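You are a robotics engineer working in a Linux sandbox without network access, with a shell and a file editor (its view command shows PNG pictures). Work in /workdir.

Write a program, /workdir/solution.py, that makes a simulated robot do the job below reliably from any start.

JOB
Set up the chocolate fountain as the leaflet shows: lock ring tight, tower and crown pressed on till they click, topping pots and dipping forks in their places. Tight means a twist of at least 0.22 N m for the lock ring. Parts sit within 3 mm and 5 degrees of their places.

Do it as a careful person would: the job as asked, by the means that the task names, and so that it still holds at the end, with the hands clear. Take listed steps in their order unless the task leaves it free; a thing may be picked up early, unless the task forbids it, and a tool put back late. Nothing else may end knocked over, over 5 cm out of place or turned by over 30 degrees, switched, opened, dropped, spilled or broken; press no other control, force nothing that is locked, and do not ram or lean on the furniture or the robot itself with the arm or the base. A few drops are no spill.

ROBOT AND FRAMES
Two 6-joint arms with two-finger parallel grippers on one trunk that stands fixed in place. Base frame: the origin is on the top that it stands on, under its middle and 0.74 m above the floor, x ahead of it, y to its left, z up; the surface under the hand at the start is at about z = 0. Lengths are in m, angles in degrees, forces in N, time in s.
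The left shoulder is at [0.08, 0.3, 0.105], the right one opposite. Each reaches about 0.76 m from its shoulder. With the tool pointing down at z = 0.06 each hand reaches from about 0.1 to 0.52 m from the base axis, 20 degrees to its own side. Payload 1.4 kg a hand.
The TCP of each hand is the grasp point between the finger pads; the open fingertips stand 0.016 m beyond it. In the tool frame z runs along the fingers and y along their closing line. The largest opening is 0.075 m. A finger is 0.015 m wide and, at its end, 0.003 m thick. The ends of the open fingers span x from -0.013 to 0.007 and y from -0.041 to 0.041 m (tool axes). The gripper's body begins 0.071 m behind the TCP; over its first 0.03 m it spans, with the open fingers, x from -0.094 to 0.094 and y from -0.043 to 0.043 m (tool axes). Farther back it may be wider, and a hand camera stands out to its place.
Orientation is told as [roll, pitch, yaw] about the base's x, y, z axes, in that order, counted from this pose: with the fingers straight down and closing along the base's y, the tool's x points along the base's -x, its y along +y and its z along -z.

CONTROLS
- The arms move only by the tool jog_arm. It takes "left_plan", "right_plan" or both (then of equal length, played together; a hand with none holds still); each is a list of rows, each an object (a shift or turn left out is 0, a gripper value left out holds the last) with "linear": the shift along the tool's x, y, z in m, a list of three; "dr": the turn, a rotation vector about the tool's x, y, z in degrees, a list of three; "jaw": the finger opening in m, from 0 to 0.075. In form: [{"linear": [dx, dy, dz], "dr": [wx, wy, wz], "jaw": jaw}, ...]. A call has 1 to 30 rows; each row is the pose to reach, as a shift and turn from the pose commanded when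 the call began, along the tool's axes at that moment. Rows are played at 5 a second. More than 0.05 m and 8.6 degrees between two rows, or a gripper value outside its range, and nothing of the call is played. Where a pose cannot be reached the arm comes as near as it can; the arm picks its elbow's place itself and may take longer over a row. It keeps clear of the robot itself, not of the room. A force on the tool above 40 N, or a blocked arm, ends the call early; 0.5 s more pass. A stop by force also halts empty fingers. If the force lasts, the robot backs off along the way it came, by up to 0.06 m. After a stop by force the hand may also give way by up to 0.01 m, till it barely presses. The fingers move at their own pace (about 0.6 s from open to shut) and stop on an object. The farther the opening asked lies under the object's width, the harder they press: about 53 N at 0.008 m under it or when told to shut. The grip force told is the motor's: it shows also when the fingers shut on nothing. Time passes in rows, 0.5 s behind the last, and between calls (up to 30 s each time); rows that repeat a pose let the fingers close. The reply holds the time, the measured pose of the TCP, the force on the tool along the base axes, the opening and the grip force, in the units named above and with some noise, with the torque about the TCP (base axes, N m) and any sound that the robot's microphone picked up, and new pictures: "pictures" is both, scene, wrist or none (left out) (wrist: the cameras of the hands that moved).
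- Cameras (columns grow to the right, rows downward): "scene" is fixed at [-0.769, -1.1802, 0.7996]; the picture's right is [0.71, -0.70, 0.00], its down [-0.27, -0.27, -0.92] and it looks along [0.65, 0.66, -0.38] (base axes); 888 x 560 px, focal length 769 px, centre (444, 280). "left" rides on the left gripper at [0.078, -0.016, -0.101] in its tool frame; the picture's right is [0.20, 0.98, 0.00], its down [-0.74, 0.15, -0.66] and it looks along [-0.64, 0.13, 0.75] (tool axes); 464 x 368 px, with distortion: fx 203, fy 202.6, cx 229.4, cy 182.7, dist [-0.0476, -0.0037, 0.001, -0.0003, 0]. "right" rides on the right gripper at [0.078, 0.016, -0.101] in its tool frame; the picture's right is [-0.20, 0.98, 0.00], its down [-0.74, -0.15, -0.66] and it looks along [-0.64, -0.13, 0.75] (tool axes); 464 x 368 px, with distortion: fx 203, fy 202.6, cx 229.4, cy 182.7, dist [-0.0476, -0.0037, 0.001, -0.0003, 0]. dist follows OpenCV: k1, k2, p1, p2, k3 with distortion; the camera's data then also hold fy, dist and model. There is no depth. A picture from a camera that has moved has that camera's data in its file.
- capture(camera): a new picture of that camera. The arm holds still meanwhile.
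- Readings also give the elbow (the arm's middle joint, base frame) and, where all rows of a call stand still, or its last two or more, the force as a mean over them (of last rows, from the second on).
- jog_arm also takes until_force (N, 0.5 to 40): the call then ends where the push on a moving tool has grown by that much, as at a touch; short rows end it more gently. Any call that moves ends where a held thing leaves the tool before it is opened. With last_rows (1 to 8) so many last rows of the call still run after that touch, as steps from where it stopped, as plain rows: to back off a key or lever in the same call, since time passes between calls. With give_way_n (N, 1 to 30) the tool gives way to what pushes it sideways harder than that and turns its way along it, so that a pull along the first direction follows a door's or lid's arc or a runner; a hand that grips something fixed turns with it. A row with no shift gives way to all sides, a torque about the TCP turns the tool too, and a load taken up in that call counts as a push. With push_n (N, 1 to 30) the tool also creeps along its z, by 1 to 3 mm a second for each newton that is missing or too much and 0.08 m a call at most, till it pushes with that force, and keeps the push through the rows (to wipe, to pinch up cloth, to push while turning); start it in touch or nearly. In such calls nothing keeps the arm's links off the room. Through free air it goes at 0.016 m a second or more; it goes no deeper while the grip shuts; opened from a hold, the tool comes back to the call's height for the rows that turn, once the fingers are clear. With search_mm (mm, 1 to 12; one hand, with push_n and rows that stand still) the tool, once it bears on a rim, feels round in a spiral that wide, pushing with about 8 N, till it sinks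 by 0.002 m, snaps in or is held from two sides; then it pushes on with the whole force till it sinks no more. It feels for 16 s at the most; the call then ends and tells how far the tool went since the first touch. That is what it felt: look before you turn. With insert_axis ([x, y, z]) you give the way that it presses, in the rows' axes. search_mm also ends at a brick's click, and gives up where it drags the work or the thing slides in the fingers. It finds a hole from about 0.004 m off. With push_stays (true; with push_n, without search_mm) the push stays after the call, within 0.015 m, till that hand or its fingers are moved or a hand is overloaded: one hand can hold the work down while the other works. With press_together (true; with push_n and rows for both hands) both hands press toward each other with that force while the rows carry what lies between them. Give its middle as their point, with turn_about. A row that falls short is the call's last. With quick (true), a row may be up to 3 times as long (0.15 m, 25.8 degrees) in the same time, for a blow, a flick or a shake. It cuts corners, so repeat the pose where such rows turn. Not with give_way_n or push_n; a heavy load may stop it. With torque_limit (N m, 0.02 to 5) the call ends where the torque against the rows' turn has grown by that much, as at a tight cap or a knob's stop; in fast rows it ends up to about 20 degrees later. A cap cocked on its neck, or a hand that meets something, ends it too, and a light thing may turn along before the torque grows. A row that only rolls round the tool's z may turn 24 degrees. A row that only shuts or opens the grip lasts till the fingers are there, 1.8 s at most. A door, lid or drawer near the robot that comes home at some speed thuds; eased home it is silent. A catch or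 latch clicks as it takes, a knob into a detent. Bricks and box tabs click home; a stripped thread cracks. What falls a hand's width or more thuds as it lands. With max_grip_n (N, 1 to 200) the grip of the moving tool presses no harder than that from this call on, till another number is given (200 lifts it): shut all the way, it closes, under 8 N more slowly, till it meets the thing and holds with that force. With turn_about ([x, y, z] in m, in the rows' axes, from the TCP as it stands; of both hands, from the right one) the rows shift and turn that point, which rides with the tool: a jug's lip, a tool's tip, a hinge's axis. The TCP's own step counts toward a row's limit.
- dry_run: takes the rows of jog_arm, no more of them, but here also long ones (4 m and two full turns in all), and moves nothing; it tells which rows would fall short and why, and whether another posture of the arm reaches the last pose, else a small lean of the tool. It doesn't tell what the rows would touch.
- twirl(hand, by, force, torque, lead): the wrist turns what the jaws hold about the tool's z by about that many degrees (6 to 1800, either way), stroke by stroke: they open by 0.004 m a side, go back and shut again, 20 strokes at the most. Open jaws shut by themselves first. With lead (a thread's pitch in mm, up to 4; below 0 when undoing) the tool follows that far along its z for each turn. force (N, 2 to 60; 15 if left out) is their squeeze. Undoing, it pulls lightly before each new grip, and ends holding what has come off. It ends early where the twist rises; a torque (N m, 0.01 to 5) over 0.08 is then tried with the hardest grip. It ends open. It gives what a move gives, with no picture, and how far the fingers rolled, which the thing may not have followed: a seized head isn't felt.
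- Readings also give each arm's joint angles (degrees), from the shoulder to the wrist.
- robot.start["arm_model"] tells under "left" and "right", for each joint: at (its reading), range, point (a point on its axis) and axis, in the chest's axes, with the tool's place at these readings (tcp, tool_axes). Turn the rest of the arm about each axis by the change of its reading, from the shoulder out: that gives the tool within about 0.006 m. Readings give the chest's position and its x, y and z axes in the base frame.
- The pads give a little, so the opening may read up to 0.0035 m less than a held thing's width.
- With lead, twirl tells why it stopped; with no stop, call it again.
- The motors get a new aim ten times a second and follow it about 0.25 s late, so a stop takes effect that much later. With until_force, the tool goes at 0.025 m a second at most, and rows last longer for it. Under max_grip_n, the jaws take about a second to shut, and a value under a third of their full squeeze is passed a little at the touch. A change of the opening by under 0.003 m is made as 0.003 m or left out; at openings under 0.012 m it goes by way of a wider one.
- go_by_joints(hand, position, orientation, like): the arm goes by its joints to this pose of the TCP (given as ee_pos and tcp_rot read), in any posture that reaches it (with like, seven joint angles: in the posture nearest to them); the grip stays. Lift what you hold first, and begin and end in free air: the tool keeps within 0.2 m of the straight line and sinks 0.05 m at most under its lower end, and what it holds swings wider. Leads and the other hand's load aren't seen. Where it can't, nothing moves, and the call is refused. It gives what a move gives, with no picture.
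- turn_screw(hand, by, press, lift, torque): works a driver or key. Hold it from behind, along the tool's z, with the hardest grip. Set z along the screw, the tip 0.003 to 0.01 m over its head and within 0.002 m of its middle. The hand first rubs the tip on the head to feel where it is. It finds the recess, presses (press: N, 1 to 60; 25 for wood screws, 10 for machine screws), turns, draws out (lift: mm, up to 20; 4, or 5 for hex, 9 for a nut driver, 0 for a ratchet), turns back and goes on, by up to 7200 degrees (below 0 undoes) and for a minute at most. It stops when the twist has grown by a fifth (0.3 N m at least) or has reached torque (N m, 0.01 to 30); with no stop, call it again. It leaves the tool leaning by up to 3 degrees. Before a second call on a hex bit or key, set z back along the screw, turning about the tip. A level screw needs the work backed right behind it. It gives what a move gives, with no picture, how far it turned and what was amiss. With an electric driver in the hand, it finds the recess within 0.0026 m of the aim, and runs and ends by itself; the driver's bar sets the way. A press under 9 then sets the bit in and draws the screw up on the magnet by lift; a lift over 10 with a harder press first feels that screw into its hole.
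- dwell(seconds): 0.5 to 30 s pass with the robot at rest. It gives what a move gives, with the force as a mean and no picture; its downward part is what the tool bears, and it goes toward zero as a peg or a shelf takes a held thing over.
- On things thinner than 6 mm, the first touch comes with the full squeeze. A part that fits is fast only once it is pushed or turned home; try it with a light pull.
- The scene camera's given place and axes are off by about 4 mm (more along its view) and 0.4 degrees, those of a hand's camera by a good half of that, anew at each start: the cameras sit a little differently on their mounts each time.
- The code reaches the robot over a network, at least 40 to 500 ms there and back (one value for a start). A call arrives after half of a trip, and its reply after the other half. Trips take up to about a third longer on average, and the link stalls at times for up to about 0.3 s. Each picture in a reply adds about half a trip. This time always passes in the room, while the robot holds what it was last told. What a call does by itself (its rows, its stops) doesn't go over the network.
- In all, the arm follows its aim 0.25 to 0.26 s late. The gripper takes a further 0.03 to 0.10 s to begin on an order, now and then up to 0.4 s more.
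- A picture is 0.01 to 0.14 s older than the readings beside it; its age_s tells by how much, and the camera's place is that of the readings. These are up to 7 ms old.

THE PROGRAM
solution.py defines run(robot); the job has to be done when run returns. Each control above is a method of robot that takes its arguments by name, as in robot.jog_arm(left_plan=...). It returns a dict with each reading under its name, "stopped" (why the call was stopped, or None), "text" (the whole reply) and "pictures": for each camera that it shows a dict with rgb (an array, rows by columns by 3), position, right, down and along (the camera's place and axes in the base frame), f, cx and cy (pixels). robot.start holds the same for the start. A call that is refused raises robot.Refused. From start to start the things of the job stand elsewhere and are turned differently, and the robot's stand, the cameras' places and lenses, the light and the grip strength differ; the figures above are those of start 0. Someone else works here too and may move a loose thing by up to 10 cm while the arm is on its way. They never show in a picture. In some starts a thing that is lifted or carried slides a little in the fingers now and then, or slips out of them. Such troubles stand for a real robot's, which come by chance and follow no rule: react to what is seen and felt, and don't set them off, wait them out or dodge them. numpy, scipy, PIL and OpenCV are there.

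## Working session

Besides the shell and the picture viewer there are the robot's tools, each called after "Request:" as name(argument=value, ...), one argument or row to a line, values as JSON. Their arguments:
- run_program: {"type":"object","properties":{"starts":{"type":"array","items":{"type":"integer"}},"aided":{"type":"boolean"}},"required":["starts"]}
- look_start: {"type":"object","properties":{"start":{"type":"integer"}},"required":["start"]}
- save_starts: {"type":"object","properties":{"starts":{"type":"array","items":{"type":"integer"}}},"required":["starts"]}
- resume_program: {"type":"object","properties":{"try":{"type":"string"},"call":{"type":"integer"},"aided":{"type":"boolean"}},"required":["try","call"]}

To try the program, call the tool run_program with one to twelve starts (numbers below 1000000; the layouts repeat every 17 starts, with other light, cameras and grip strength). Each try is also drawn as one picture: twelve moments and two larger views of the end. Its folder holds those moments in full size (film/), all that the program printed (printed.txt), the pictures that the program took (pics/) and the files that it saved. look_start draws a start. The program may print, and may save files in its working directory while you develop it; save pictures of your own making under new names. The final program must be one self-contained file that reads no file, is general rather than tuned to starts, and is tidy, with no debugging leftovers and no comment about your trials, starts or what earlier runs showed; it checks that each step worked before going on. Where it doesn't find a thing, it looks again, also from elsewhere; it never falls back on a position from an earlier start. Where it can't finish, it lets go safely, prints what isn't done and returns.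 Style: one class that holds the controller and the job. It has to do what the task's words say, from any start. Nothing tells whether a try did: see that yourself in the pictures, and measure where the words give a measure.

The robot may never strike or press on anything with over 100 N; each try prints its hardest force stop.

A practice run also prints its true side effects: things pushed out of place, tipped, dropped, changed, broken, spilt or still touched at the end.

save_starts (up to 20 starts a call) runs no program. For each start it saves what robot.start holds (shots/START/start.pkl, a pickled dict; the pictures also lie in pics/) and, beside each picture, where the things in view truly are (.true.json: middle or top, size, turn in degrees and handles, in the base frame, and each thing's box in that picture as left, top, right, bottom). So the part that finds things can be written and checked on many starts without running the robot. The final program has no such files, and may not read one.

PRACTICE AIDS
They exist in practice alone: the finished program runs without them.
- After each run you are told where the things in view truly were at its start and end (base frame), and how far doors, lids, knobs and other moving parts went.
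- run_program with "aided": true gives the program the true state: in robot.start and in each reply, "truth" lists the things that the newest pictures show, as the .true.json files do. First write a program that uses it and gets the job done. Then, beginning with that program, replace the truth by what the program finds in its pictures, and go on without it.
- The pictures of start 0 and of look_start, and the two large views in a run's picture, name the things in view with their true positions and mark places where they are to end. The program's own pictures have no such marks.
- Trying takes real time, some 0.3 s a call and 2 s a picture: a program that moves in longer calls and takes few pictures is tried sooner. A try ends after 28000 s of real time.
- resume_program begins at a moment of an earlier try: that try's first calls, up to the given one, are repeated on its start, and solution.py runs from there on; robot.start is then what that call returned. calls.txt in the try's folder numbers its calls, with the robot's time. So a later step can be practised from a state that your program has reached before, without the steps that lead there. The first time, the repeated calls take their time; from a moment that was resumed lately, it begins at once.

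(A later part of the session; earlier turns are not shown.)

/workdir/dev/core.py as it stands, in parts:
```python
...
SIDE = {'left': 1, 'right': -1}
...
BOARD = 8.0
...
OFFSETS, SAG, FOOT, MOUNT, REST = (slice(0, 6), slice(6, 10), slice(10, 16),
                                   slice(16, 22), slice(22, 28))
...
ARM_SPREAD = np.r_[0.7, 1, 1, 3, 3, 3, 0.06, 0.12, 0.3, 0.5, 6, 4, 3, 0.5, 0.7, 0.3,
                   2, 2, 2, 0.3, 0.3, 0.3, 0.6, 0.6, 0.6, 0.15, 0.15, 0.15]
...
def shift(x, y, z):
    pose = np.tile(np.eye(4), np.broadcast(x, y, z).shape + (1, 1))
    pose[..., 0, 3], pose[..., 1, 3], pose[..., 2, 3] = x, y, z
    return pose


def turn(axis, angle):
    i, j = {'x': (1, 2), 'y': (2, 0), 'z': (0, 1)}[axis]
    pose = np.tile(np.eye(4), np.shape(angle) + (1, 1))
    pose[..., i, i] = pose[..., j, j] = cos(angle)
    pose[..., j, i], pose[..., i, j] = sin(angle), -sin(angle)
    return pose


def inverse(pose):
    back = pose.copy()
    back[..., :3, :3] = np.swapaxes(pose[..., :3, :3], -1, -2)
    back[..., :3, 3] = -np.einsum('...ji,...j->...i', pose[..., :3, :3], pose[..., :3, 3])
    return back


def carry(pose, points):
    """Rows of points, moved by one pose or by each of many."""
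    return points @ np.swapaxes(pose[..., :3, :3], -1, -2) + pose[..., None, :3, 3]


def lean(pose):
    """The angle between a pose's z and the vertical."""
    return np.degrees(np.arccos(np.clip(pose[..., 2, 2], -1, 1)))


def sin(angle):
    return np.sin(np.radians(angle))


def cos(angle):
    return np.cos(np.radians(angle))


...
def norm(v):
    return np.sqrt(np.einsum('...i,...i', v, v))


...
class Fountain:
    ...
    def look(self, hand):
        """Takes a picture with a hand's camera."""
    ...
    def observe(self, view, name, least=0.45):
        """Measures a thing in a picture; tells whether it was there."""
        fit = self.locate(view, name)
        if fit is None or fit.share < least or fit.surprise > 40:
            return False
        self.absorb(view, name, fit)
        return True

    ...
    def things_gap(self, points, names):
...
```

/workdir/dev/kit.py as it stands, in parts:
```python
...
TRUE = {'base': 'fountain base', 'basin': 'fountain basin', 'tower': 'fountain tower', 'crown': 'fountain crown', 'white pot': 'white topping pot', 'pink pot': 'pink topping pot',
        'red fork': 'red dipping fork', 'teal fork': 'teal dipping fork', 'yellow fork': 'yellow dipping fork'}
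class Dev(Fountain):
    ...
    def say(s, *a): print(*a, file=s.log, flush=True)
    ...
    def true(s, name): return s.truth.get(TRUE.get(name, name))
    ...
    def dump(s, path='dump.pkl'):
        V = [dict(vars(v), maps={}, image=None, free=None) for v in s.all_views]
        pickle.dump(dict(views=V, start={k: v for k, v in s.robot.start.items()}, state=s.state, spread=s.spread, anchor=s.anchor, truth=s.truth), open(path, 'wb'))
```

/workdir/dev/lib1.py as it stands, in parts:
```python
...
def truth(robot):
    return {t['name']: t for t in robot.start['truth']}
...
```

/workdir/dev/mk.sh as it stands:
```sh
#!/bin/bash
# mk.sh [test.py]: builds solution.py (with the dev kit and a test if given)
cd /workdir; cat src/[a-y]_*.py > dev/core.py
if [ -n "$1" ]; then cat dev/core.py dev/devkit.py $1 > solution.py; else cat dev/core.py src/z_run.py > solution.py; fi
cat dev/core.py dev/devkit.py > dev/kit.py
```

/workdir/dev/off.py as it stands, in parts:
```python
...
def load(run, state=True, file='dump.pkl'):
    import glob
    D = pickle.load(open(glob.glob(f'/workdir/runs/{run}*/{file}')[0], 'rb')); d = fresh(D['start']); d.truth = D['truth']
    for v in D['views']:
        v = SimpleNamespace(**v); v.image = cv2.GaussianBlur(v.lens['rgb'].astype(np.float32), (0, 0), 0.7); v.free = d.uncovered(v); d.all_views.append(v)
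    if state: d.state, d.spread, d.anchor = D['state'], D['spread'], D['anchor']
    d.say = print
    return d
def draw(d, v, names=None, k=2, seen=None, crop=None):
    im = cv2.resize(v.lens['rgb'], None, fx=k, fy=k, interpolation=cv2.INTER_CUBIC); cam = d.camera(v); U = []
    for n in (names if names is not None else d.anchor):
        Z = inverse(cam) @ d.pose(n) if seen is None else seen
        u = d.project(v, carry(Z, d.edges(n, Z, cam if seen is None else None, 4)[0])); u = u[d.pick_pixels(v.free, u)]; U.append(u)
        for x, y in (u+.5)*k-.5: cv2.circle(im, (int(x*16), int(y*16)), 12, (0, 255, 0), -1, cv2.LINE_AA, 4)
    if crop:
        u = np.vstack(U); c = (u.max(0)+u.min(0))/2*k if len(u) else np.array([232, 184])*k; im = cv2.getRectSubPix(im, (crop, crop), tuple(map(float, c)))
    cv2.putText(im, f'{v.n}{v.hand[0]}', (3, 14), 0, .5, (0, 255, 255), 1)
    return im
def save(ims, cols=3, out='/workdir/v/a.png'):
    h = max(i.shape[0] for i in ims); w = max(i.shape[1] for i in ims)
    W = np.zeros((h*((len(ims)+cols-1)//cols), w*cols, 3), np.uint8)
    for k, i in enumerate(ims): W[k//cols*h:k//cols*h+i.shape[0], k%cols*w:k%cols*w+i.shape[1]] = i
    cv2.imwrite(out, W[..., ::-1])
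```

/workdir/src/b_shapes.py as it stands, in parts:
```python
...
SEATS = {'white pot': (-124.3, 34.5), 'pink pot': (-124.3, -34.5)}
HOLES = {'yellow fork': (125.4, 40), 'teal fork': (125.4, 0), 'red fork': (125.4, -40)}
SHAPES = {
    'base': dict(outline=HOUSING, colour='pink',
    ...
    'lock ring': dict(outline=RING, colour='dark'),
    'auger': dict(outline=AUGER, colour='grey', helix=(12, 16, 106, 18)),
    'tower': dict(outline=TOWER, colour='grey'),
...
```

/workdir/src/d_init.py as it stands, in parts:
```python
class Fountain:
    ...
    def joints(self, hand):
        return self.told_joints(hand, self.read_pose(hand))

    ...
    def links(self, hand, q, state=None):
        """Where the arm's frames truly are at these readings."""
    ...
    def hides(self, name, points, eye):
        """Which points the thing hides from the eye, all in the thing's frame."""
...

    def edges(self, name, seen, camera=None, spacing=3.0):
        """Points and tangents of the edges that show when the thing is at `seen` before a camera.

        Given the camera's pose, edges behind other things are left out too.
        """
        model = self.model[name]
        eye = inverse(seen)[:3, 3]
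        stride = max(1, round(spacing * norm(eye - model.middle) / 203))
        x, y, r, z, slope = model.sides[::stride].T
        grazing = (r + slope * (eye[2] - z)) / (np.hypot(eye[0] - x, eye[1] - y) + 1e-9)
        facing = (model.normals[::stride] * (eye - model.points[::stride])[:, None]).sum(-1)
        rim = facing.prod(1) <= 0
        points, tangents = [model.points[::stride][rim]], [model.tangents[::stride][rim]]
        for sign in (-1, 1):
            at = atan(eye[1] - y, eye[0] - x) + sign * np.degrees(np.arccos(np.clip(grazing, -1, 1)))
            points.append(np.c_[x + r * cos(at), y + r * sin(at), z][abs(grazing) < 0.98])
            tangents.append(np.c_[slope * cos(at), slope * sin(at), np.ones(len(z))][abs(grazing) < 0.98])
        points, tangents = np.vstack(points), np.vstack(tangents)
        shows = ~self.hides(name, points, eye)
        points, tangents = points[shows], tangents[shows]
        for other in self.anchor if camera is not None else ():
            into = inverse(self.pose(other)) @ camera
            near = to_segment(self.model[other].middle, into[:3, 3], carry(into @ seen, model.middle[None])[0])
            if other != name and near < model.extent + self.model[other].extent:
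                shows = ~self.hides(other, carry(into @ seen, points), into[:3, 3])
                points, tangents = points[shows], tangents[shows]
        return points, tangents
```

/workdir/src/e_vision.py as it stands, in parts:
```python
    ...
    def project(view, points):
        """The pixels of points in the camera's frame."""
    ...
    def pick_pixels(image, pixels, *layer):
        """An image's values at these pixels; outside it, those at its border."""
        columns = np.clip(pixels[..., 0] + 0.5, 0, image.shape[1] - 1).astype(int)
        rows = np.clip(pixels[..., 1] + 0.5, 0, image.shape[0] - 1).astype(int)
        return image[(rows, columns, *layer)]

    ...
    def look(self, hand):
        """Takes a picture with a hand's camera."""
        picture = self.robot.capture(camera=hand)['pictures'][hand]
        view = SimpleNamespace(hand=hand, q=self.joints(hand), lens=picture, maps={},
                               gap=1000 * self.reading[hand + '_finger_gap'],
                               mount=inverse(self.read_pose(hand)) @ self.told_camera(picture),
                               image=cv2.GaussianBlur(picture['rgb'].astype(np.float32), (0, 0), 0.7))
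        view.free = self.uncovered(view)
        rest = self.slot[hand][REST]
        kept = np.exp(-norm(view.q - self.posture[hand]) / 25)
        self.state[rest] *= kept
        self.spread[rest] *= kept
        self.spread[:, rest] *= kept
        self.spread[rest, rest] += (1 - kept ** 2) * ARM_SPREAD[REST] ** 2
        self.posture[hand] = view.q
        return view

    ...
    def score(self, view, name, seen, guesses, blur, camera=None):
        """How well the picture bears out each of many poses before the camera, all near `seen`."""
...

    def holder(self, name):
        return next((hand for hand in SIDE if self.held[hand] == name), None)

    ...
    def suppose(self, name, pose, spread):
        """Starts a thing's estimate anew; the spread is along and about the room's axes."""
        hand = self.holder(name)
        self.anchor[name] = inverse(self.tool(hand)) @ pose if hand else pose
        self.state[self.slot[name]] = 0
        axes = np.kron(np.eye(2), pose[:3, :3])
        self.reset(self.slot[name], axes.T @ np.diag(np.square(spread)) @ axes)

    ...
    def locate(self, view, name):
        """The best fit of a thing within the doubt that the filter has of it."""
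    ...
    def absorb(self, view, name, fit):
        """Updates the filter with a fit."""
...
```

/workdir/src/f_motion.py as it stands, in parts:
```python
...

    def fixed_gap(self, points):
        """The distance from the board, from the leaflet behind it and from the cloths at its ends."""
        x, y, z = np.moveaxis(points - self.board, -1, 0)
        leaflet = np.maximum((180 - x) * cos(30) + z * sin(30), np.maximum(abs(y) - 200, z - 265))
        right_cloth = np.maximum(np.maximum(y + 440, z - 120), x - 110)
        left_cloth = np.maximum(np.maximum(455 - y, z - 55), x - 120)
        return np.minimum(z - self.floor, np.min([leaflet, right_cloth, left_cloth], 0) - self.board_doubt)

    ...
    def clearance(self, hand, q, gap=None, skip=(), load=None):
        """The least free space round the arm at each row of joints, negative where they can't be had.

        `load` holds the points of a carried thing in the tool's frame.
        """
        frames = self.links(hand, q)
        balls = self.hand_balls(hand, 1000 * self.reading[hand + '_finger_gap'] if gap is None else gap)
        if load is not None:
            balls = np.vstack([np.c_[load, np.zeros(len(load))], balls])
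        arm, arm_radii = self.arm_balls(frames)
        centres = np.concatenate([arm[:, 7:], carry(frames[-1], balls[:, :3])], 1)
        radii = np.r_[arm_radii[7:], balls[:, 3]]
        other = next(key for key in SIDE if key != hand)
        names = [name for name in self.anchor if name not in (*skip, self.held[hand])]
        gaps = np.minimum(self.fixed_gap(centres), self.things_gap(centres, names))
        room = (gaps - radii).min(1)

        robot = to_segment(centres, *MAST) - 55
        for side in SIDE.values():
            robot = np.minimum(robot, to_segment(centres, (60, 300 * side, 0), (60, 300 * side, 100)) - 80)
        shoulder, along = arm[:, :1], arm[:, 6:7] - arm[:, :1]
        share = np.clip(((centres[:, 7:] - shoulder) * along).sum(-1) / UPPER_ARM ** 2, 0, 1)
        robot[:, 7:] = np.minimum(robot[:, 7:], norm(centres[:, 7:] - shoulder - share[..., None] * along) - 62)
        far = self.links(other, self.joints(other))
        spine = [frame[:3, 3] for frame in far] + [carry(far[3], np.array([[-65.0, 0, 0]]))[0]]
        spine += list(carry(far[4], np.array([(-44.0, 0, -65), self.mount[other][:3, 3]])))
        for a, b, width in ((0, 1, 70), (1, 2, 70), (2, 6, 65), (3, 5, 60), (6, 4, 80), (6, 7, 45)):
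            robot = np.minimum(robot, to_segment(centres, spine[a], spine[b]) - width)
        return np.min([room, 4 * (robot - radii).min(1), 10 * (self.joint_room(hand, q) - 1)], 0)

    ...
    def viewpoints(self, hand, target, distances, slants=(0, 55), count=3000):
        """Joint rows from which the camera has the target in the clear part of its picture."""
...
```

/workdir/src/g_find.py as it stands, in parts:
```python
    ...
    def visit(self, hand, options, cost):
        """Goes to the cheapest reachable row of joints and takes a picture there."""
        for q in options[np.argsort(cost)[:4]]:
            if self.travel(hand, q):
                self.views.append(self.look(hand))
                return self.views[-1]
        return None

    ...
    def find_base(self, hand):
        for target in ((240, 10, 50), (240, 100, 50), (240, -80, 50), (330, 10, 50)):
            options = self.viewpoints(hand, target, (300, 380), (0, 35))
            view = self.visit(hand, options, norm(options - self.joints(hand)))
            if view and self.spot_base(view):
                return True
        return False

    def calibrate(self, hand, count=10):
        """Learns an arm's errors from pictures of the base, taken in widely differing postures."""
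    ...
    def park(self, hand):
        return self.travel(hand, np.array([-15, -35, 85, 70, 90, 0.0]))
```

```bash
cd /workdir/src; sed -i 's/helix=(12, 16, 106, 18)/helix=(12.2, 15, 106, 17.6)/' b_shapes.py; cat >> g_find.py <<'EOF'
    def best_views(self, views, point, count):
        """The pictures that show a point best: near, steep and clear of the hand."""
        costs = []
        for view, camera in views:
            local = carry(inverse(camera), point + np.array([(0, 0, 0), (15, 0, 0), (-15, 0, 0), (0, 15, 0), (0, -15, 0)]))
            shows = self.pick_pixels(view.free, self.project(view, local)).all()
            costs.append(norm(local[0]) ** 2 / (camera[2, 3] - point[2]) if shows else np.inf)
        return [views[i] for i in np.argsort(costs)[:count] if costs[i] < 900]

    def attitudes(self, name, fallen):
        """The ways a thing may rest with its middle over the origin, each with its spread."""
        middle = self.model[name].middle
        if fallen:
            tip, height = LYING[name]
            return [(shift(0, 0, BOARD + height) @ turn('z', heading) @ turn('y', tip) @ shift(*-middle),
                     (4, 4, 1.5, 2, 2, 5)) for heading in range(0, 360, 10)]
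        if name == 'auger':
            return [(shift(0, 0, BOARD) @ turn('z', spin), (3, 3, 0.7, 1, 1, 25)) for spin in range(0, 360, 60)]
        if name in SEATS:
            return [(shift(0, 0, BOARD - 1), (6, 6, 3, 8, 8, 0.1))]
        if name in HOLES:
            return [(shift(0, 0, BOARD + 5), (3, 3, 0.7, 2, 2, 0.1))]
        return [(shift(0, 0, BOARD), (3, 3, 0.7, 0.5, 0.5, 0.1))]

    def candidates(self, name, views, attitudes):
        """The likeliest distinct poses of a thing anywhere on the board."""
        model, found = self.model[name], []
        others = [other for other in self.anchor if other != name and not self.holder(other)]
        steps = np.mgrid[-18:20:4, -18:20:4].reshape(2, -1)
        height = carry(attitudes[0][0], model.middle[None])[0, 2]
        for x, y in np.mgrid[100:640:40, -560:580:40].reshape(2, -1).T:
            middles = np.c_[x + steps[0], y + steps[1], np.full(len(steps.T), height)]
            middles = middles[self.things_gap(middles, others) > 0.7 * model.radius]
            chosen = self.best_views(views, np.array([x, y, height]), 2)
            if not len(middles) or not chosen:
                continue
            for attitude, spread in attitudes:
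                poses = shift(middles[:, 0], middles[:, 1], 0) @ attitude
                seen = [inverse(camera) @ poses for _, camera in chosen]
                tint = np.mean([self.tint(view, name, row) for (view, _), row in zip(chosen, seen)], 0)
                if tint.max() < 0.1:
                    break
                if tint.max() > 0.3:
                    merit = np.mean([self.score(view, name, row[len(row) // 2], row, 2)
                                     for (view, _), row in zip(chosen, seen)], 0)
                    found.append((merit.max(), poses[merit.argmax()], spread))
        distinct = []
        for _, pose, spread in sorted(found, key=lambda entry: -entry[0])[:60]:
            if all(norm(pose[:3, 3] - other[:3, 3]) > 12 for other, _ in distinct):
                distinct.append((pose, spread))
        return distinct[:5]

    def try_pose(self, name, views, pose, spread):
        """How well the pictures bear out a thing near this pose, and the pose that fits best."""
        kept = self.state.copy(), self.spread.copy(), dict(self.anchor)
        self.suppose(name, pose, spread)
        merits = []
        for view, camera in self.best_views(views, carry(pose, self.model[name].middle[None])[0], 3):
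            self.loosen(view.hand, 0)
            fit = self.locate(view, name)
            if fit:
                merits.append(fit.share * min(1, 0.4 + self.tint(view, name, fit.seen)) - 0.004 * fit.surprise)
                self.absorb(view, name, fit)
        pose = self.pose(name)
        self.state, self.spread, self.anchor = kept
        return sum(merits) / (len(merits) + 0.2), pose

    def search(self, name, views, fallen=False):
        """Seeks a thing in these pictures, and keeps it if it's there."""
        self.anchor.pop(name, None)
        views = [(view, self.camera(view)) for view in views]
        tries = [(*self.try_pose(name, views, pose, spread), spread)
                 for pose, spread in self.candidates(name, views, self.attitudes(name, fallen))]
        self.tries = tries
        merit, pose, spread = max(tries, key=lambda entry: entry[0], default=(0, None, None))
        if merit > 0.35:
            self.suppose(name, pose, spread)
        return merit > 0.35

EOF
python3 - <<'EOF'
s=open('e_vision.py').read()
old=s[s.index("        rest = self.slot[hand][REST]"):s.index("        self.posture[hand] = view.q")]
s=s.replace(old,"        self.loosen(hand, np.exp(-norm(view.q - self.posture[hand]) / 25))\n")
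s=s.replace("    def holder(self",'''    def loosen(self, hand, kept):
        """Keeps only a share of the arm's left-over error, as after a change of posture."""
        rest = self.slot[hand][REST]
        self.state[rest] *= kept
        self.spread[rest] *= kept
        self.spread[:, rest] *= kept
        self.spread[rest, rest] += (1 - kept ** 2) * ARM_SPREAD[REST] ** 2

    def holder(self''')
open('e_vision.py','w').write(s)
s=open('b_shapes.py').read()
s=s.replace("SHAPES = {","# Things that can lie on their sides: the lean of the axis, and the height of its middle.\nLYING = {'tower': (94.8, 20.9), 'auger': (90, 12.2), **dict.fromkeys(HOLES, (86.4, 4.9))}\nSHAPES = {")
open('b_shapes.py','w').write(s)
EOF
cd ../dev; ./mk.sh dev/x2.py; cat > t10.py <<'EOF'
from off import *
import sys
for r in sys.argv[1:]:
    d=load(r); d.say=lambda *a:None; off=(d.pose('base')[:3, 3] - 1000*np.array(d.true('base')['centre']))*[1, 1, 0]
    V=[v for v in d.all_views if not hasattr(v,'target')]; d.anchor={'base':d.anchor['base']}; T={}
    for v in V: T.update(v.truth)
    print(r,len(V))
    for n in ['basin','large tier','medium tier','small tier','lock ring','pink pot','yellow fork','teal fork','red fork','auger','crown','white pot','tower','tower']:
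        t0=time.time(); fallen=n=='tower' and 'fallen' in dir() and fallen is None
        ok=d.search(n,V,fallen); c=1000*np.array(T[TRUE.get(n,n)]['centre'])+off
        print(f'  {n:12}{time.time()-t0:4.1f}s',' | '.join(f"{m:.2f} {norm(carry(p,d.model[n].middle[None])[0]-c):.0f}" for m,p,_ in d.tries), f'lean {lean(d.pose(n)):.0f}' if ok else '')
        fallen=None if n=='tower' and not fallen else False
EOF
python3 t10.py 012_start3 012_start8 012_start10
```

```text
012_start3 29
  basin        6.7s 0.64 1 | 0.18 830 | 0.17 425 | 0.17 471 | 0.17 557 lean 0
  large tier   2.4s 0.56 1 | 0.26 134 | 0.35 299 | 0.35 305 | 0.17 288 lean 1
  medium tier  2.1s 0.57 3 | 0.36 333 | 0.20 575 | 0.22 468 | 0.23 100 lean 1
  small tier   1.9s 0.55 3 | 0.29 708 | 0.38 233 | 0.20 375 | 0.19 287 lean 0
  lock ring    1.4s 0.72 2 | 0.26 648 | 0.18 480 | 0.11 359 | 0.15 626 lean 0
  pink pot     1.2s 0.43 4 | 0.26 836 | 0.26 801 | 0.31 821 | 0.45 3 lean 18
  yellow fork  1.0s 0.47 5 | 0.39 7 lean 1
  teal fork    1.9s 0.55 2 | 0.14 530 | 0.18 43 | 0.06 547 | 0.51 7 lean 0
  red fork     1.3s 0.40 8 | 0.09 847 lean 2
  auger        7.6s 0.49 1 | 0.20 460 | 0.25 243 | 0.18 228 | 0.15 371 lean 0
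  crown        2.0s 0.68 2 | 0.38 226 | 0.26 571 | 0.51 336 | 0.26 280 lean 1
  white pot    1.9s 0.70 0 | 0.53 672 | 0.28 389 | 0.38 785 | 0.55 546 lean 3
  tower        3.2s 0.19 120 | 0.10 206 | 0.23 306 | 0.27 290 | 0.19 220 
  tower       38.5s 0.22 139 | 0.27 160 | 0.28 89 | 0.25 152 | 0.22 116 
012_start8 29
  basin        7.0s 0.67 3 | 0.60 14 | 0.21 578 | 0.16 566 | 0.16 416 lean 0
  large tier   4.4s 0.48 2 | 0.22 333 | 0.25 701 | 0.25 132 | 0.20 343 lean 0
  medium tier  2.5s 0.40 2 | 0.28 806 | 0.19 583 | 0.26 102 | 0.17 312 lean 0
  small tier   2.1s 0.55 2 | 0.25 726 | 0.28 715 | 0.19 263 | 0.27 268 lean 0
  lock ring    1.7s 0.68 2 | 0.12 465 | 0.20 226 | 0.21 559 | 0.18 622 lean 0
  pink pot     1.5s 0.31 6 | 0.24 792 | 0.17 802 | 0.21 842 | 0.19 825 
  yellow fork  1.1s 0.36 2 lean 2
  teal fork    1.1s 0.36 4 lean 3
  red fork     1.2s 0.43 3 | 0.17 860 | 0.14 858 lean 1
  auger        9.0s 0.50 3 | 0.16 483 | 0.19 123 | 0.21 573 | 0.18 156 lean 1
  crown        2.3s 0.70 1 | 0.41 455 | 0.27 357 | 0.32 336 | 0.20 244 lean 1
  white pot    2.2s 0.53 6 | 0.44 696 | 0.44 115 | 0.31 807 | 0.23 595 lean 4
  tower        2.8s 0.53 3 | 0.19 93 | 0.17 413 | 0.00 146 | 0.19 389 lean 0
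  tower       37.0s 0.32 630 | 0.23 199 | 0.20 189 | 0.22 304 | 0.21 192 
012_start10 29
  basin        4.7s 0.59 0 | 0.20 227 | 0.18 458 | 0.54 17 | 0.18 385 lean 1
  large tier   2.9s 0.60 2 | 0.32 311 | 0.24 194 | 0.19 387 | 0.30 319 lean 0
  medium tier  2.0s 0.52 3 | 0.22 497 | 0.23 600 | 0.24 789 | 0.18 487 lean 0
  small tier   2.0s 0.57 2 | 0.29 707 | 0.24 400 | 0.24 506 | 0.20 280 lean 0
  lock ring    1.8s 0.68 1 | 0.18 105 | 0.14 338 | 0.11 250 | 0.17 301 lean 0
  pink pot     1.9s 0.48 3 | 0.37 810 | 0.18 816 | 0.16 808 | 0.21 868 lean 4
  yellow fork  1.1s 0.46 1 lean 1
  teal fork    1.3s 0.39 4 lean 1
  red fork     1.2s 0.47 2 lean 0
  auger       10.6s 0.18 251 | 0.45 2 | 0.20 213 | 0.18 259 | 0.19 190 lean 1
  crown        3.0s 0.62 3 | 0.39 217 | 0.23 268 | 0.23 423 | 0.17 361 lean 1
  white pot    3.2s 0.49 3 | 0.41 632 | 0.31 361 | 0.25 789 | 0.44 514 lean 11
  tower        3.1s 0.22 189 | 0.12 176 | 0.22 113 | 0.19 415 | 0.20 414 
  tower       35.6s 0.47 2 | 0.32 281 | 0.26 426 | 0.24 359 | 0.24 313 lean 95
```

```bash
cd /workdir/dev; python3 - <<'EOF'
from off import *
for r in ('012_start3','012_start10','011'):
    d=load(r); last=None
    for v in d.all_views:
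        s=[(n,v.truth[n]['centre'][:2],v.truth[n]['yaw']) for n in ('fountain tower',) if n in v.truth]
        if s and s!=last: print(v.n,s[0][1:],end=' '); last=s
    print()
d=load('012_start3'); last=None
for v in d.all_views:
    t=v.truth.get('fountain basin')
    if t and t['centre']!=last: last=t['centre']; print('basin',v.n,last)
p=d.robot.start['pictures']['scene']; C=np.array(p['position'])*1000
def ray(u,v): return np.array(p['along'])+np.array(p['right'])*(u/1.3-444)/p['f']+np.array(p['down'])*(v/1.3-280)/p['f']
r=ray(274,482); B=C-r*C[2]/r[2]; print(B)
r=ray(100,172); T=C+r*(B[1]-C[1])/r[1]; print(T)
r=ray(372,147); print(C+r*(T[2]-C[2])/r[2], C+r*(T[0]-C[0])/r[0])
for u,v in ((86,602),(560,708)): r=ray(u,v); print(C+r*(8-C[2])/r[2])
EOF
```

```text
0 ([0.465, 0.026], 73.0) 30 ([0.465, 0.026], 76.0) 31 ([0.487, 0.019], -11.0) 
0 ([0.414, -0.175], 169.0) 
0 ([0.458, -0.152], 97.0) 
basin 0 [0.24, 0.342, 0.023]
basin 30 [0.301, 0.324, 0.023]
[539.94 224.27   0.  ]
[697.03 224.27 267.92]
[ 687.2  -200.92  267.92] [ 697.03 -216.59  266.93]
[511.48 460.63   8.  ]
[172.15 458.78   8.  ]
```

```bash
cd /workdir/dev; python3 - <<'EOF'
from off import *
d=load('012_start3'); d.say=lambda *a:None; off=(d.pose('base')[:3, 3] - 1000*np.array(d.true('base')['centre']))*[1, 1, 0]
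V=[v for v in d.all_views if not hasattr(v,'target')]; d.anchor={'base':d.anchor['base']}
c=np.array([465,26,29.])+off; W=d.best_views([(v,d.camera(v)) for v in V],c,3); ims=[]
A=d.attitudes('tower',True)
for v,cam in W:
    g=np.mgrid[-4:5:2,-4:5:2].reshape(2,-1)
    S=[inverse(cam)@shift(c[0]+g[0],c[1]+g[1],0)@a for a,_ in A]; sc=np.array([d.score(v,'tower',s[12],s,2) for s in S]); i,j=np.unravel_index(sc.argmax(),sc.shape)
    print(v.n,i,sc.max(),d.tint(v,'tower',S[i][j]),np.sort(sc.max(1))[-4:]); ims.append(draw(d,v,['tower'],3,S[i][j],400))
    im=draw(d,v,['tower'],3,S[i][j]); 
print(d.try_pose('tower',W,cam@S[i][j],A[i][1])[0])
save(ims,3)
EOF
```

```text
24 7 0.4010639790695897 0.9273413681402439 [0.26 0.27 0.35 0.4 ]
12 25 0.29875302921302627 0.8234950474330357 [0.28 0.29 0.3  0.3 ]
8 5 0.3107090273914615 0.6117532192132412 [0.28 0.29 0.3  0.31]
0.15673860276552384
```

View /workdir/v/a.png

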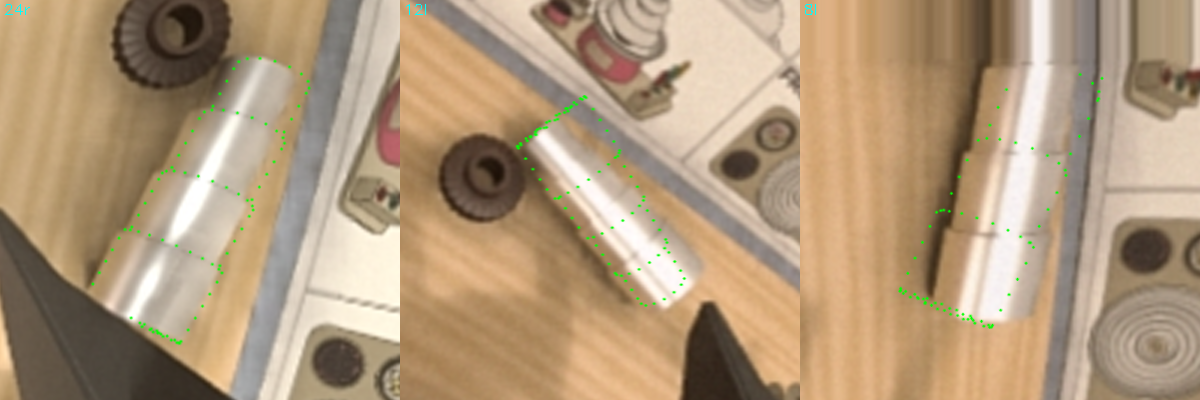

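```bash
cd /workdir/src; python3 - <<'EOF'
s=open('d_init.py').read()
s=s.replace("stride = max(1, round(spacing * norm(eye - model.middle) / 203))","stride = max(1, round(norm(eye - model.middle) / 160))")
s=s.replace("def edges(self, name, seen, camera=None, spacing=3.0):","def edges(self, name, seen, camera=None):")
s=s.replace("""        shows = ~self.hides(name, points, eye)
        points, tangents = points[shows], tangents[shows]
""","""        shows = np.flatnonzero(~self.hides(name, points, eye))
        local = carry(seen, points[shows])
        cells = np.floor(80 * local[:, :2] / np.maximum(local[:, 2:], 1)) @ (1, 100000)
        shows = shows[np.sort(np.unique(cells, return_index=True)[1])]
        points, tangents = points[shows], tangents[shows]
""")
open('d_init.py','w').write(s)
s=open('f_motion.py').read()
s=s.replace("(180 - x) * cos(30) + z * sin(30), np.maximum(abs(y) - 200, z - 265)","(192 - x) * cos(30) + z * sin(30), np.maximum(abs(y) - 215, z - 270)")
s=s.replace("""    def fixed_gap(self, points):
        \"\"\"The distance from the board, from the leaflet behind it and from the cloths at its ends.\"\"\"""","""    def fixed_gap(self, points):
        \"\"\"The distance from the leaflet behind the board and from the cloths at its ends.\"\"\"""")
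s=s.replace("np.minimum(z - self.floor, np.min([leaflet, right_cloth, left_cloth], 0) - self.board_doubt)","np.min([leaflet, right_cloth, left_cloth], 0) - self.board_doubt")
s=s.replace("gaps = np.minimum(self.fixed_gap(centres), self.things_gap(centres, names))","gaps = np.min([centres[..., 2] - self.floor, self.fixed_gap(centres), self.things_gap(centres, names)], 0)")
open('f_motion.py','w').write(s)
s=open('g_find.py').read()
s=s.replace("middles = middles[self.things_gap(middles, others) > 0.7 * model.radius]","""middles = middles[(self.things_gap(middles, others) > 0.7 * model.radius)
                              & (self.fixed_gap(middles) + 2 * self.board_doubt > -5)]""")
s=s.replace("return distinct[:5]","return distinct[:6 + len(attitudes) // 3]").replace("[:60]:","[:200]:")
s=s.replace("for heading in range(0, 360, 10)]","for heading in range(0, 360, 8)]")
s=s.replace("""            chosen = self.best_views(views, np.array([x, y, height]), 2)
            if not len(middles) or not chosen:
                continue
            for attitude, spread in attitudes:""","""            chosen = self.best_views(views, np.array([x, y, height]), 3) if len(middles) else []
            for attitude, spread in attitudes if chosen else ():""")
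s=s.replace("""    def best_views(self""",'''    def quality(self, view, cameras, points):
        """How poorly each camera pose shows each point, in mm of an upright view's distance."""
        around = np.array([(0, 0, 0), (18, 0, 0), (-18, 0, 0), (0, 18, 0), (0, -18, 0)])
        local = carry(inverse(cameras), (points + around[:, None]).reshape(-1, 3))
        local = local.reshape(local.shape[:-2] + (5, -1, 3))
        shows = self.pick_pixels(view.free, self.project(view, local)).all(-2)
        above = np.maximum(cameras[..., 2, 3, None] - points[:, 2], 1)
        return np.where(shows, norm(local[..., 0, :, :]) ** 2 / above, np.inf)

    def survey(self, hand, points, times=3, most=8):
        """Takes pictures from above till each point shows well in several of them."""
        last = self.look(hand)
        targets = points[self.random.choice(len(points), 12)]
        options = np.vstack([self.viewpoints(hand, target, (220, 310), (0, 35), 1000) for target in targets])
        good = self.quality(last, self.links(hand, options)[-1] @ self.mount[hand], points) < 380
        wanted, views = np.full(len(points), float(times)), []
        while len(views) < most and len(options) and (good @ wanted).max() > 0.04 * len(points):
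            gain = good @ wanted
            view = self.visit(hand, options, norm(options - self.joints(hand)) / 1000 - gain / gain.max())
            if view is None:
                break
            self.observe(view, 'base')
            views.append(view)
            wanted = np.maximum(wanted - (self.quality(view, self.camera(view), points) < 380), 0)
            fresh = norm(options - view.q) > 15
            options, good = options[fresh], good[fresh]
        return views

    def best_views(self''')
old=s[s.index("        costs = []\n"):s.index("        return [views[i] for i")]
s=s.replace(old,"        costs = [self.quality(view, camera, point[None])[0] for view, camera in views]\n")
open('g_find.py','w').write(s)
EOF
cd ../dev; sed -i 's/d.edges(n, Z, cam if seen is None else None, 4)/d.edges(n, Z, cam if seen is None else None)/' off.py; cat > x3.py <<'EOF'
def run(robot):
    d = Dev(robot)
    try:
        d.park('right'); d.say(d.find_base('left'))
        for hand in SIDE:
            d.say('cal', d.calibrate(hand, 8))
            P = np.mgrid[170:560:30, 15:520:30, 25:26].reshape(3, -1).T * [1., SIDE[hand], 1]
            V = d.survey(hand, P); d.say('survey', len(V), time.time() - d.t0)
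            for v in V: v.survey = True
            d.park(hand)
    finally: d.dump()
EOF
./mk.sh dev/x3.py; cat > t10.py <<'EOF'
from off import *
import sys
for r in sys.argv[1:]:
    d=load(r); d.say=lambda *a:None; off=(d.pose('base')[:3, 3] - 1000*np.array(d.true('base')['centre']))*[1, 1, 0]
    V=[v for v in d.all_views if not hasattr(v,'target')]; d.anchor={'base':d.anchor['base']}; T={}; d.board=np.array([345.,30,0]); d.board_doubt=50
    for v in V: T.update(v.truth)
    out=[]; T0=time.time()
    for n in ['basin','auger','large tier','medium tier','small tier','lock ring','pink pot','yellow fork','teal fork','red fork','tower','crown','white pot']:
        ok=d.search(n,V); tr=d.tries
        if n=='tower' and not ok: ok=d.search(n,V,True); tr=tr+d.tries
        c=1000*np.array(T[TRUE.get(n,n)]['centre'])+off
        if n=='auger' and ok: d.board=d.pose(n)[:3,3]*[1,1,0]+[-65,135,0]; d.board_doubt=5
        e=[norm(carry(p,d.model[n].middle[None])[0]-c) for m,p,_ in tr]
        good=max([m for (m,_,_),x in zip(tr,e) if x<9],default=0); bad=max([m for (m,_,_),x in zip(tr,e) if x>=20],default=0)
        out.append(f"{n[:4]} {good*100:.0f}/{bad*100:.0f}"+('!' if bad>good-.05 or not ok else ''))
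    print(r[4:],len(V),f'{time.time()-T0:.0f}s',' '.join(out),flush=True)
EOF
python3 t10.py 012_start3 012_start10
```

```text
start3 29 125s basi 57/20 auge 50/23 larg 66/35 medi 61/34 smal 63/27 lock 75/15 pink 54/43 yell 52/19 teal 54/21 red  45/12 towe 50/34 crow 66/38 whit 57/58!
start10 29 112s basi 52/25 auge 46/21 larg 56/35 medi 54/27 smal 59/26 lock 72/19 pink 47/0 yell 55/0 teal 45/0 red  55/0 towe 55/33 crow 59/32 whit 52/52!
```

Request:
run_program(
  starts=[18,23,26,31,32,33],
  aided=true,
)

```text
start 18: the program ran to its end; ended at 153 s after 76 calls; force stops 0; side effects: none; picture: runs/013_start18/film.png
truly, at the start (base frame, m): fountain base middle [0.242, 0.106, 0.06], turned -13.0 degrees; fountain basin middle [0.217, 0.398, 0.023], turned 95.0 degrees; auger middle [0.41, -0.055, 0.07], turned -90.0 degrees; large tier middle [0.295, -0.175, 0.023], turned -90.0 degrees; medium tier middle [0.34, -0.296, 0.022], turned -90.0 degrees; small tier middle [0.405, -0.217, 0.021], turned -90.0 degrees; pink topping pot middle [0.483, 0.379, 0.024], turned -136.0 degrees; white topping pot middle [0.4, 0.439, 0.024], turned 75.0 degrees; red dipping fork middle [0.482, -0.322, 0.066], turned -90.0 degrees; teal dipping fork middle [0.482, -0.238, 0.066], turned -90.0 degrees; yellow dipping fork middle [0.482, -0.28, 0.066], turned -90.0 degrees; lock ring middle [0.483, 0.111, 0.019], turned 10.0 degrees; fountain tower middle [0.487, -0.018, 0.029], turned -81.0 degrees; fountain crown middle [0.414, 0.271, 0.019], turned 150.0 degrees; fork holder middle [0.482, -0.28, 0.023], turned 0.0 degrees; pink t-shirt middle [0.316, -0.479, 0.032], its own corners (two of the hem, then the upper outer ends) [[0.32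, -0.558, 0.001], [0.312, -0.486, 0.001], [0.414, -0.43, 0.001], [0.239, -0.534, 0.001]], the middle of its top edge [0.338, -0.395, 0.005], 20% lying open
truly, at the end (base frame, m): fountain base middle [0.242, 0.106, 0.06], turned -13.0 degrees; fountain basin middle [0.217, 0.398, 0.023], turned 95.0 degrees; auger middle [0.41, -0.055, 0.07], turned -90.0 degrees; large tier middle [0.295, -0.175, 0.023], turned -90.0 degrees; medium tier middle [0.34, -0.296, 0.022], turned -90.0 degrees; small tier middle [0.405, -0.217, 0.021], turned -90.0 degrees; pink topping pot middle [0.483, 0.379, 0.024], turned -136.0 degrees; white topping pot middle [0.4, 0.439, 0.024], turned 75.0 degrees; red dipping fork middle [0.482, -0.322, 0.066], turned -90.0 degrees; teal dipping fork middle [0.482, -0.238, 0.066], turned -90.0 degrees; yellow dipping fork middle [0.482, -0.28, 0.066], turned -90.0 degrees; lock ring middle [0.483, 0.111, 0.019], turned 10.0 degrees; fountain tower middle [0.487, -0.018, 0.029], turned -81.0 degrees; fountain crown middle [0.414, 0.271, 0.019], turned 150.0 degrees; pink t-shirt middle [0.316, -0.479, 0.032], its own corners (two of the hem, then the upper outer ends) [[0.32, -0.558, 0.001], [0.312, -0.486, 0.001], [0.414, -0.43, 0.001], [0.239, -0.534, 0.001]], the middle of its top edge [0.338, -0.395, 0.005], 20% lying open; fork holder middle [0.482, -0.28, 0.023], turned 0.0 degrees

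start 23: the program ran to its end; ended at 166 s after 73 calls; force stops 0; side effects: none; picture: runs/013_start23/film.png
truly, at the start (base frame, m): fountain base middle [0.225, 0.08, 0.06], turned -90.0 degrees; fountain basin middle [0.255, 0.365, 0.023], turned -90.0 degrees; auger middle [0.36, -0.055, 0.07], turned -90.0 degrees; large tier middle [0.245, -0.175, 0.023], turned -90.0 degrees; medium tier middle [0.29, -0.296, 0.022], turned -90.0 degrees; small tier middle [0.355, -0.217, 0.021], turned -90.0 degrees; pink topping pot middle [0.481, 0.417, 0.021], turned 78.0 degrees; white topping pot middle [0.392, 0.471, 0.024], turned -147.0 degrees; red dipping fork middle [0.432, -0.322, 0.066], turned -90.0 degrees; teal dipping fork middle [0.432, -0.238, 0.066], turned -90.0 degrees; yellow dipping fork middle [0.432, -0.28, 0.066], turned -90.0 degrees; lock ring middle [0.346, 0.1, 0.019], turned 44.0 degrees; fountain tower middle [0.437, -0.093, 0.029], turned -87.0 degrees; fountain crown middle [0.429, 0.123, 0.019], turned -15.0 degrees; fork holder middle [0.432, -0.28, 0.023], turned 0.0 degrees; pink t-shirt middle [0.266, -0.479, 0.032], its own corners (two of the hem, then the upper outer ends) [[0.27, -0.558, 0.001], [0.262, -0.486, 0.001], [0.364, -0.43, 0.001], [0.189, -0.534, 0.001]], the middle of its top edge [0.288, -0.395, 0.005], 20% lying open
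truly, at the end (base frame, m): fountain base middle [0.225, 0.08, 0.06], turned -90.0 degrees; fountain basin middle [0.255, 0.365, 0.023], turned -90.0 degrees; auger middle [0.36, -0.055, 0.07], turned -90.0 degrees; large tier middle [0.245, -0.175, 0.023], turned -90.0 degrees; medium tier middle [0.29, -0.296, 0.022], turned -90.0 degrees; small tier middle [0.355, -0.217, 0.021], turned -90.0 degrees; pink topping pot middle [0.481, 0.417, 0.021], turned 78.0 degrees; white topping pot middle [0.392, 0.471, 0.024], turned -147.0 degrees; red dipping fork middle [0.432, -0.322, 0.066], turned -90.0 degrees; teal dipping fork middle [0.432, -0.238, 0.066], turned -90.0 degrees; yellow dipping fork middle [0.432, -0.28, 0.066], turned -90.0 degrees; lock ring middle [0.346, 0.1, 0.019], turned 44.0 degrees; fountain tower middle [0.437, -0.093, 0.029], turned -87.0 degrees; fountain crown middle [0.429, 0.123, 0.019], turned -15.0 degrees; pink t-shirt middle [0.266, -0.479, 0.032], its own corners (two of the hem, then the upper outer ends) [[0.27, -0.558, 0.001], [0.262, -0.486, 0.001], [0.364, -0.43, 0.001], [0.189, -0.534, 0.001]], the middle of its top edge [0.288, -0.395, 0.005], 20% lying open; fork holder middle [0.432, -0.28, 0.023], turned 0.0 degrees

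start 26: the program ran to its end; ended at 180 s after 75 calls; force stops 0; side effects: none; picture: runs/013_start26/film.png
truly, at the start (base frame, m): fountain base middle [0.225, -0.02, 0.06], turned -90.0 degrees; fountain basin middle [0.272, 0.297, 0.023], turned 93.0 degrees; auger middle [0.36, -0.155, 0.07], turned -90.0 degrees; large tier middle [0.245, -0.275, 0.023], turned -90.0 degrees; medium tier middle [0.29, -0.396, 0.022], turned -90.0 degrees; small tier middle [0.419, -0.253, 0.021], turned 94.0 degrees; pink topping pot middle [0.418, 0.251, 0.024], turned 77.0 degrees; white topping pot middle [0.473, 0.372, 0.022], turned 118.0 degrees; red dipping fork middle [0.432, -0.422, 0.066], turned -90.0 degrees; teal dipping fork middle [0.432, -0.338, 0.066], turned -90.0 degrees; yellow dipping fork middle [0.432, -0.38, 0.066], turned -90.0 degrees; lock ring middle [0.428, 0.142, 0.019], turned -121.0 degrees; fountain tower middle [0.446, -0.061, 0.029], turned 81.0 degrees; fountain crown middle [0.363, 0.007, 0.019], turned -170.0 degrees; fork holder middle [0.432, -0.38, 0.023], turned 0.0 degrees; red checked napkin middle [0.293, 0.513, 0.02], its own corners [[0.188, 0.536, 0.001], [0.243, 0.462, 0.001], [0.254, 0.433, 0.001], [0.405, 0.583, 0.001]], 26% lying open
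truly, at the end (base frame, m): fountain base middle [0.225, -0.02, 0.06], turned -90.0 degrees; fountain basin middle [0.272, 0.297, 0.023], turned 93.0 degrees; auger middle [0.36, -0.155, 0.07], turned -90.0 degrees; large tier middle [0.245, -0.275, 0.023], turned -90.0 degrees; medium tier middle [0.29, -0.396, 0.022], turned -90.0 degrees; pink topping pot middle [0.418, 0.251, 0.024], turned 77.0 degrees; white topping pot middle [0.473, 0.372, 0.022], turned 118.0 degrees; red dipping fork middle [0.432, -0.422, 0.066], turned -90.0 degrees; teal dipping fork middle [0.432, -0.338, 0.066], turned -90.0 degrees; yellow dipping fork middle [0.432, -0.38, 0.066], turned -90.0 degrees; lock ring middle [0.428, 0.142, 0.019], turned -121.0 degrees; fountain tower middle [0.446, -0.061, 0.029], turned 81.0 degrees; fountain crown middle [0.363, 0.007, 0.019], turned -170.0 degrees; red checked napkin middle [0.293, 0.513, 0.02], its own corners [[0.188, 0.536, 0.001], [0.243, 0.462, 0.001], [0.254, 0.433, 0.001], [0.405, 0.583, 0.001]], 26% lying open; pink t-shirt middle [0.266, -0.579, 0.032], its own corners (two of the hem, then the upper outer ends) [[0.27, -0.658, 0.001], [0.262, -0.586, 0.001], [0.364, -0.53, 0.001], [0.189, -0.634, 0.001]], the middle of its top edge [0.288, -0.495, 0.005], 20% lying open

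start 31: the program ran to its end; ended at 154 s after 74 calls; force stops 0; side effects: none; picture: runs/013_start31/film.png
truly, at the start (base frame, m): fountain base middle [0.183, 0.043, 0.06], turned -103.0 degrees; fountain basin middle [0.305, 0.349, 0.023], turned 176.0 degrees; auger middle [0.41, -0.105, 0.07], turned -90.0 degrees; large tier middle [0.295, -0.225, 0.023], turned -90.0 degrees; medium tier middle [0.34, -0.346, 0.022], turned -90.0 degrees; small tier middle [0.405, -0.267, 0.021], turned -90.0 degrees; pink topping pot middle [0.552, 0.363, 0.016], turned -13.0 degrees; white topping pot middle [0.523, 0.455, 0.022], turned 57.0 degrees; red dipping fork middle [0.482, -0.372, 0.066], turned -90.0 degrees; teal dipping fork middle [0.482, -0.288, 0.066], turned -90.0 degrees; yellow dipping fork middle [0.482, -0.33, 0.066], turned -90.0 degrees; lock ring middle [0.358, 0.194, 0.019], turned 159.0 degrees; fountain tower middle [0.361, -0.039, 0.029], turned -135.0 degrees; fountain crown middle [0.486, 0.23, 0.019], turned -20.0 degrees; fork holder middle [0.482, -0.33, 0.023], turned 0.0 degrees; pink t-shirt middle [0.316, -0.529, 0.032], its own corners (two of the hem, then the upper outer ends) [[0.32, -0.608, 0.001], [0.312, -0.536, 0.001], [0.414, -0.48, 0.001], [0.239, -0.584, 0.001]], the middle of its top edge [0.338, -0.445, 0.005], 20% lying open
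truly, at the end (base frame, m): fountain base middle [0.183, 0.043, 0.06], turned -103.0 degrees; fountain basin middle [0.305, 0.349, 0.023], turned 176.0 degrees; auger middle [0.41, -0.105, 0.07], turned -90.0 degrees; large tier middle [0.295, -0.225, 0.023], turned -90.0 degrees; medium tier middle [0.34, -0.346, 0.022], turned -90.0 degrees; small tier middle [0.405, -0.267, 0.021], turned -90.0 degrees; pink topping pot middle [0.552, 0.363, 0.016], turned -13.0 degrees; white topping pot middle [0.523, 0.455, 0.022], turned 57.0 degrees; red dipping fork middle [0.482, -0.372, 0.066], turned -90.0 degrees; yellow dipping fork middle [0.482, -0.33, 0.066], turned -90.0 degrees; lock ring middle [0.358, 0.194, 0.019], turned 159.0 degrees; fountain tower middle [0.361, -0.039, 0.029], turned -135.0 degrees; fountain crown middle [0.486, 0.23, 0.019], turned -20.0 degrees; pink t-shirt middle [0.316, -0.529, 0.032], its own corners (two of the hem, then the upper outer ends) [[0.32, -0.608, 0.001], [0.312, -0.536, 0.001], [0.414, -0.48, 0.001], [0.239, -0.584, 0.001]], the middle of its top edge [0.338, -0.445, 0.005], 20% lying open; red checked napkin middle [0.343, 0.563, 0.02], its own corners [[0.238, 0.586, 0.001], [0.293, 0.512, 0.001], [0.304, 0.483, 0.001], [0.455, 0.633, 0.001]], 26% lying open; fork holder middle [0.482, -0.33, 0.023], turned 0.0 degrees

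start 32: the program ran to its end; ended at 189 s after 75 calls; force stops 0; side effects: none; picture: runs/013_start32/film.png
truly, at the start (base frame, m): fountain base middle [0.289, -0.081, 0.06], turned -9.0 degrees; fountain basin middle [0.218, 0.236, 0.023], turned 80.0 degrees; auger middle [0.41, -0.205, 0.07], turned -90.0 degrees; large tier middle [0.295, -0.325, 0.023], turned -90.0 degrees; medium tier middle [0.353, -0.474, 0.022], turned -91.0 degrees; small tier middle [0.405, -0.367, 0.021], turned -90.0 degrees; pink topping pot middle [0.523, 0.222, 0.022], turned -107.0 degrees; white topping pot middle [0.41, 0.302, 0.024], turned 119.0 degrees; red dipping fork middle [0.482, -0.472, 0.066], turned -90.0 degrees; teal dipping fork middle [0.482, -0.388, 0.066], turned -90.0 degrees; yellow dipping fork middle [0.482, -0.43, 0.066], turned -90.0 degrees; lock ring middle [0.353, 0.052, 0.019], turned -180.0 degrees; fountain tower middle [0.465, -0.267, 0.029], turned 48.0 degrees; fountain crown middle [0.394, 0.15, 0.019], turned -154.0 degrees; pink t-shirt middle [0.316, -0.629, 0.032], its own corners (two of the hem, then the upper outer ends) [[0.32, -0.708, 0.001], [0.312, -0.636, 0.001], [0.414, -0.58, 0.001], [0.239, -0.684, 0.001]], the middle of its top edge [0.338, -0.545, 0.005], 20% lying open; red checked napkin middle [0.343, 0.463, 0.02], its own corners [[0.238, 0.486, 0.001], [0.293, 0.412, 0.001], [0.304, 0.383, 0.001], [0.455, 0.533, 0.001]], 26% lying open
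truly, at the end (base frame, m): fountain base middle [0.289, -0.081, 0.06], turned -9.0 degrees; fountain basin middle [0.218, 0.236, 0.023], turned 80.0 degrees; auger middle [0.41, -0.205, 0.07], turned -90.0 degrees; large tier middle [0.295, -0.325, 0.023], turned -90.0 degrees; medium tier middle [0.353, -0.474, 0.022], turned -91.0 degrees; small tier middle [0.405, -0.367, 0.021], turned -90.0 degrees; pink topping pot middle [0.523, 0.222, 0.022], turned -107.0 degrees; white topping pot middle [0.41, 0.302, 0.024], turned 119.0 degrees; red dipping fork middle [0.482, -0.472, 0.066], turned -90.0 degrees; teal dipping fork middle [0.482, -0.388, 0.066], turned -90.0 degrees; yellow dipping fork middle [0.482, -0.43, 0.066], turned -90.0 degrees; lock ring middle [0.353, 0.052, 0.019], turned -180.0 degrees; fountain tower middle [0.465, -0.267, 0.029], turned 48.0 degrees; fountain crown middle [0.394, 0.15, 0.019], turned -154.0 degrees; red checked napkin middle [0.343, 0.463, 0.02], its own corners [[0.238, 0.486, 0.001], [0.293, 0.412, 0.001], [0.304, 0.383, 0.001], [0.455, 0.533, 0.001]], 26% lying open; fork holder middle [0.482, -0.43, 0.023], turned 0.0 degrees

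start 33: the program ran to its end; ended at 149 s after 75 calls; force stops 0; side effects: none; picture: runs/013_start33/film.png
truly, at the start (base frame, m): fountain base middle [0.215, 0.036, 0.06], turned 110.0 degrees; fountain basin middle [0.305, 0.315, 0.023], turned -90.0 degrees; auger middle [0.41, -0.105, 0.07], turned -90.0 degrees; large tier middle [0.295, -0.225, 0.023], turned -90.0 degrees; medium tier middle [0.34, -0.346, 0.022], turned -90.0 degrees; small tier middle [0.405, -0.267, 0.021], turned -90.0 degrees; pink topping pot middle [0.529, 0.354, 0.021], turned 52.0 degrees; white topping pot middle [0.347, 0.438, 0.024], turned 169.0 degrees; red dipping fork middle [0.482, -0.372, 0.066], turned -90.0 degrees; teal dipping fork middle [0.482, -0.288, 0.066], turned -90.0 degrees; yellow dipping fork middle [0.482, -0.33, 0.066], turned -90.0 degrees; lock ring middle [0.465, 0.051, 0.019], turned 97.0 degrees; fountain tower middle [0.412, -0.182, 0.029], turned -156.0 degrees; fountain crown middle [0.471, 0.18, 0.019], turned -156.0 degrees; fork holder middle [0.482, -0.33, 0.023], turned 0.0 degrees; pink t-shirt middle [0.316, -0.529, 0.032], its own corners (two of the hem, then the upper outer ends) [[0.32, -0.608, 0.001], [0.312, -0.536, 0.001], [0.414, -0.48, 0.001], [0.239, -0.584, 0.001]], the middle of its top edge [0.338, -0.445, 0.005], 20% lying open
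truly, at the end (base frame, m): fountain base middle [0.215, 0.036, 0.06], turned 110.0 degrees; fountain basin middle [0.305, 0.315, 0.023], turned -90.0 degrees; auger middle [0.41, -0.105, 0.07], turned -90.0 degrees; large tier middle [0.295, -0.225, 0.023], turned -90.0 degrees; medium tier middle [0.34, -0.346, 0.022], turned -90.0 degrees; small tier middle [0.405, -0.267, 0.021], turned -90.0 degrees; pink topping pot middle [0.529, 0.354, 0.021], turned 52.0 degrees; white topping pot middle [0.347, 0.438, 0.024], turned 169.0 degrees; red dipping fork middle [0.482, -0.372, 0.066], turned -90.0 degrees; teal dipping fork middle [0.482, -0.288, 0.066], turned -90.0 degrees; yellow dipping fork middle [0.482, -0.33, 0.066], turned -90.0 degrees; lock ring middle [0.465, 0.051, 0.019], turned 97.0 degrees; fountain tower middle [0.412, -0.182, 0.029], turned -156.0 degrees; fountain crown middle [0.471, 0.18, 0.019], turned -156.0 degrees; pink t-shirt middle [0.316, -0.529, 0.032], its own corners (two of the hem, then the upper outer ends) [[0.32, -0.608, 0.001], [0.312, -0.536, 0.001], [0.414, -0.48, 0.001], [0.239, -0.584, 0.001]], the middle of its top edge [0.338, -0.445, 0.005], 20% lying open; fork holder middle [0.482, -0.33, 0.023], turned 0.0 degrees
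```

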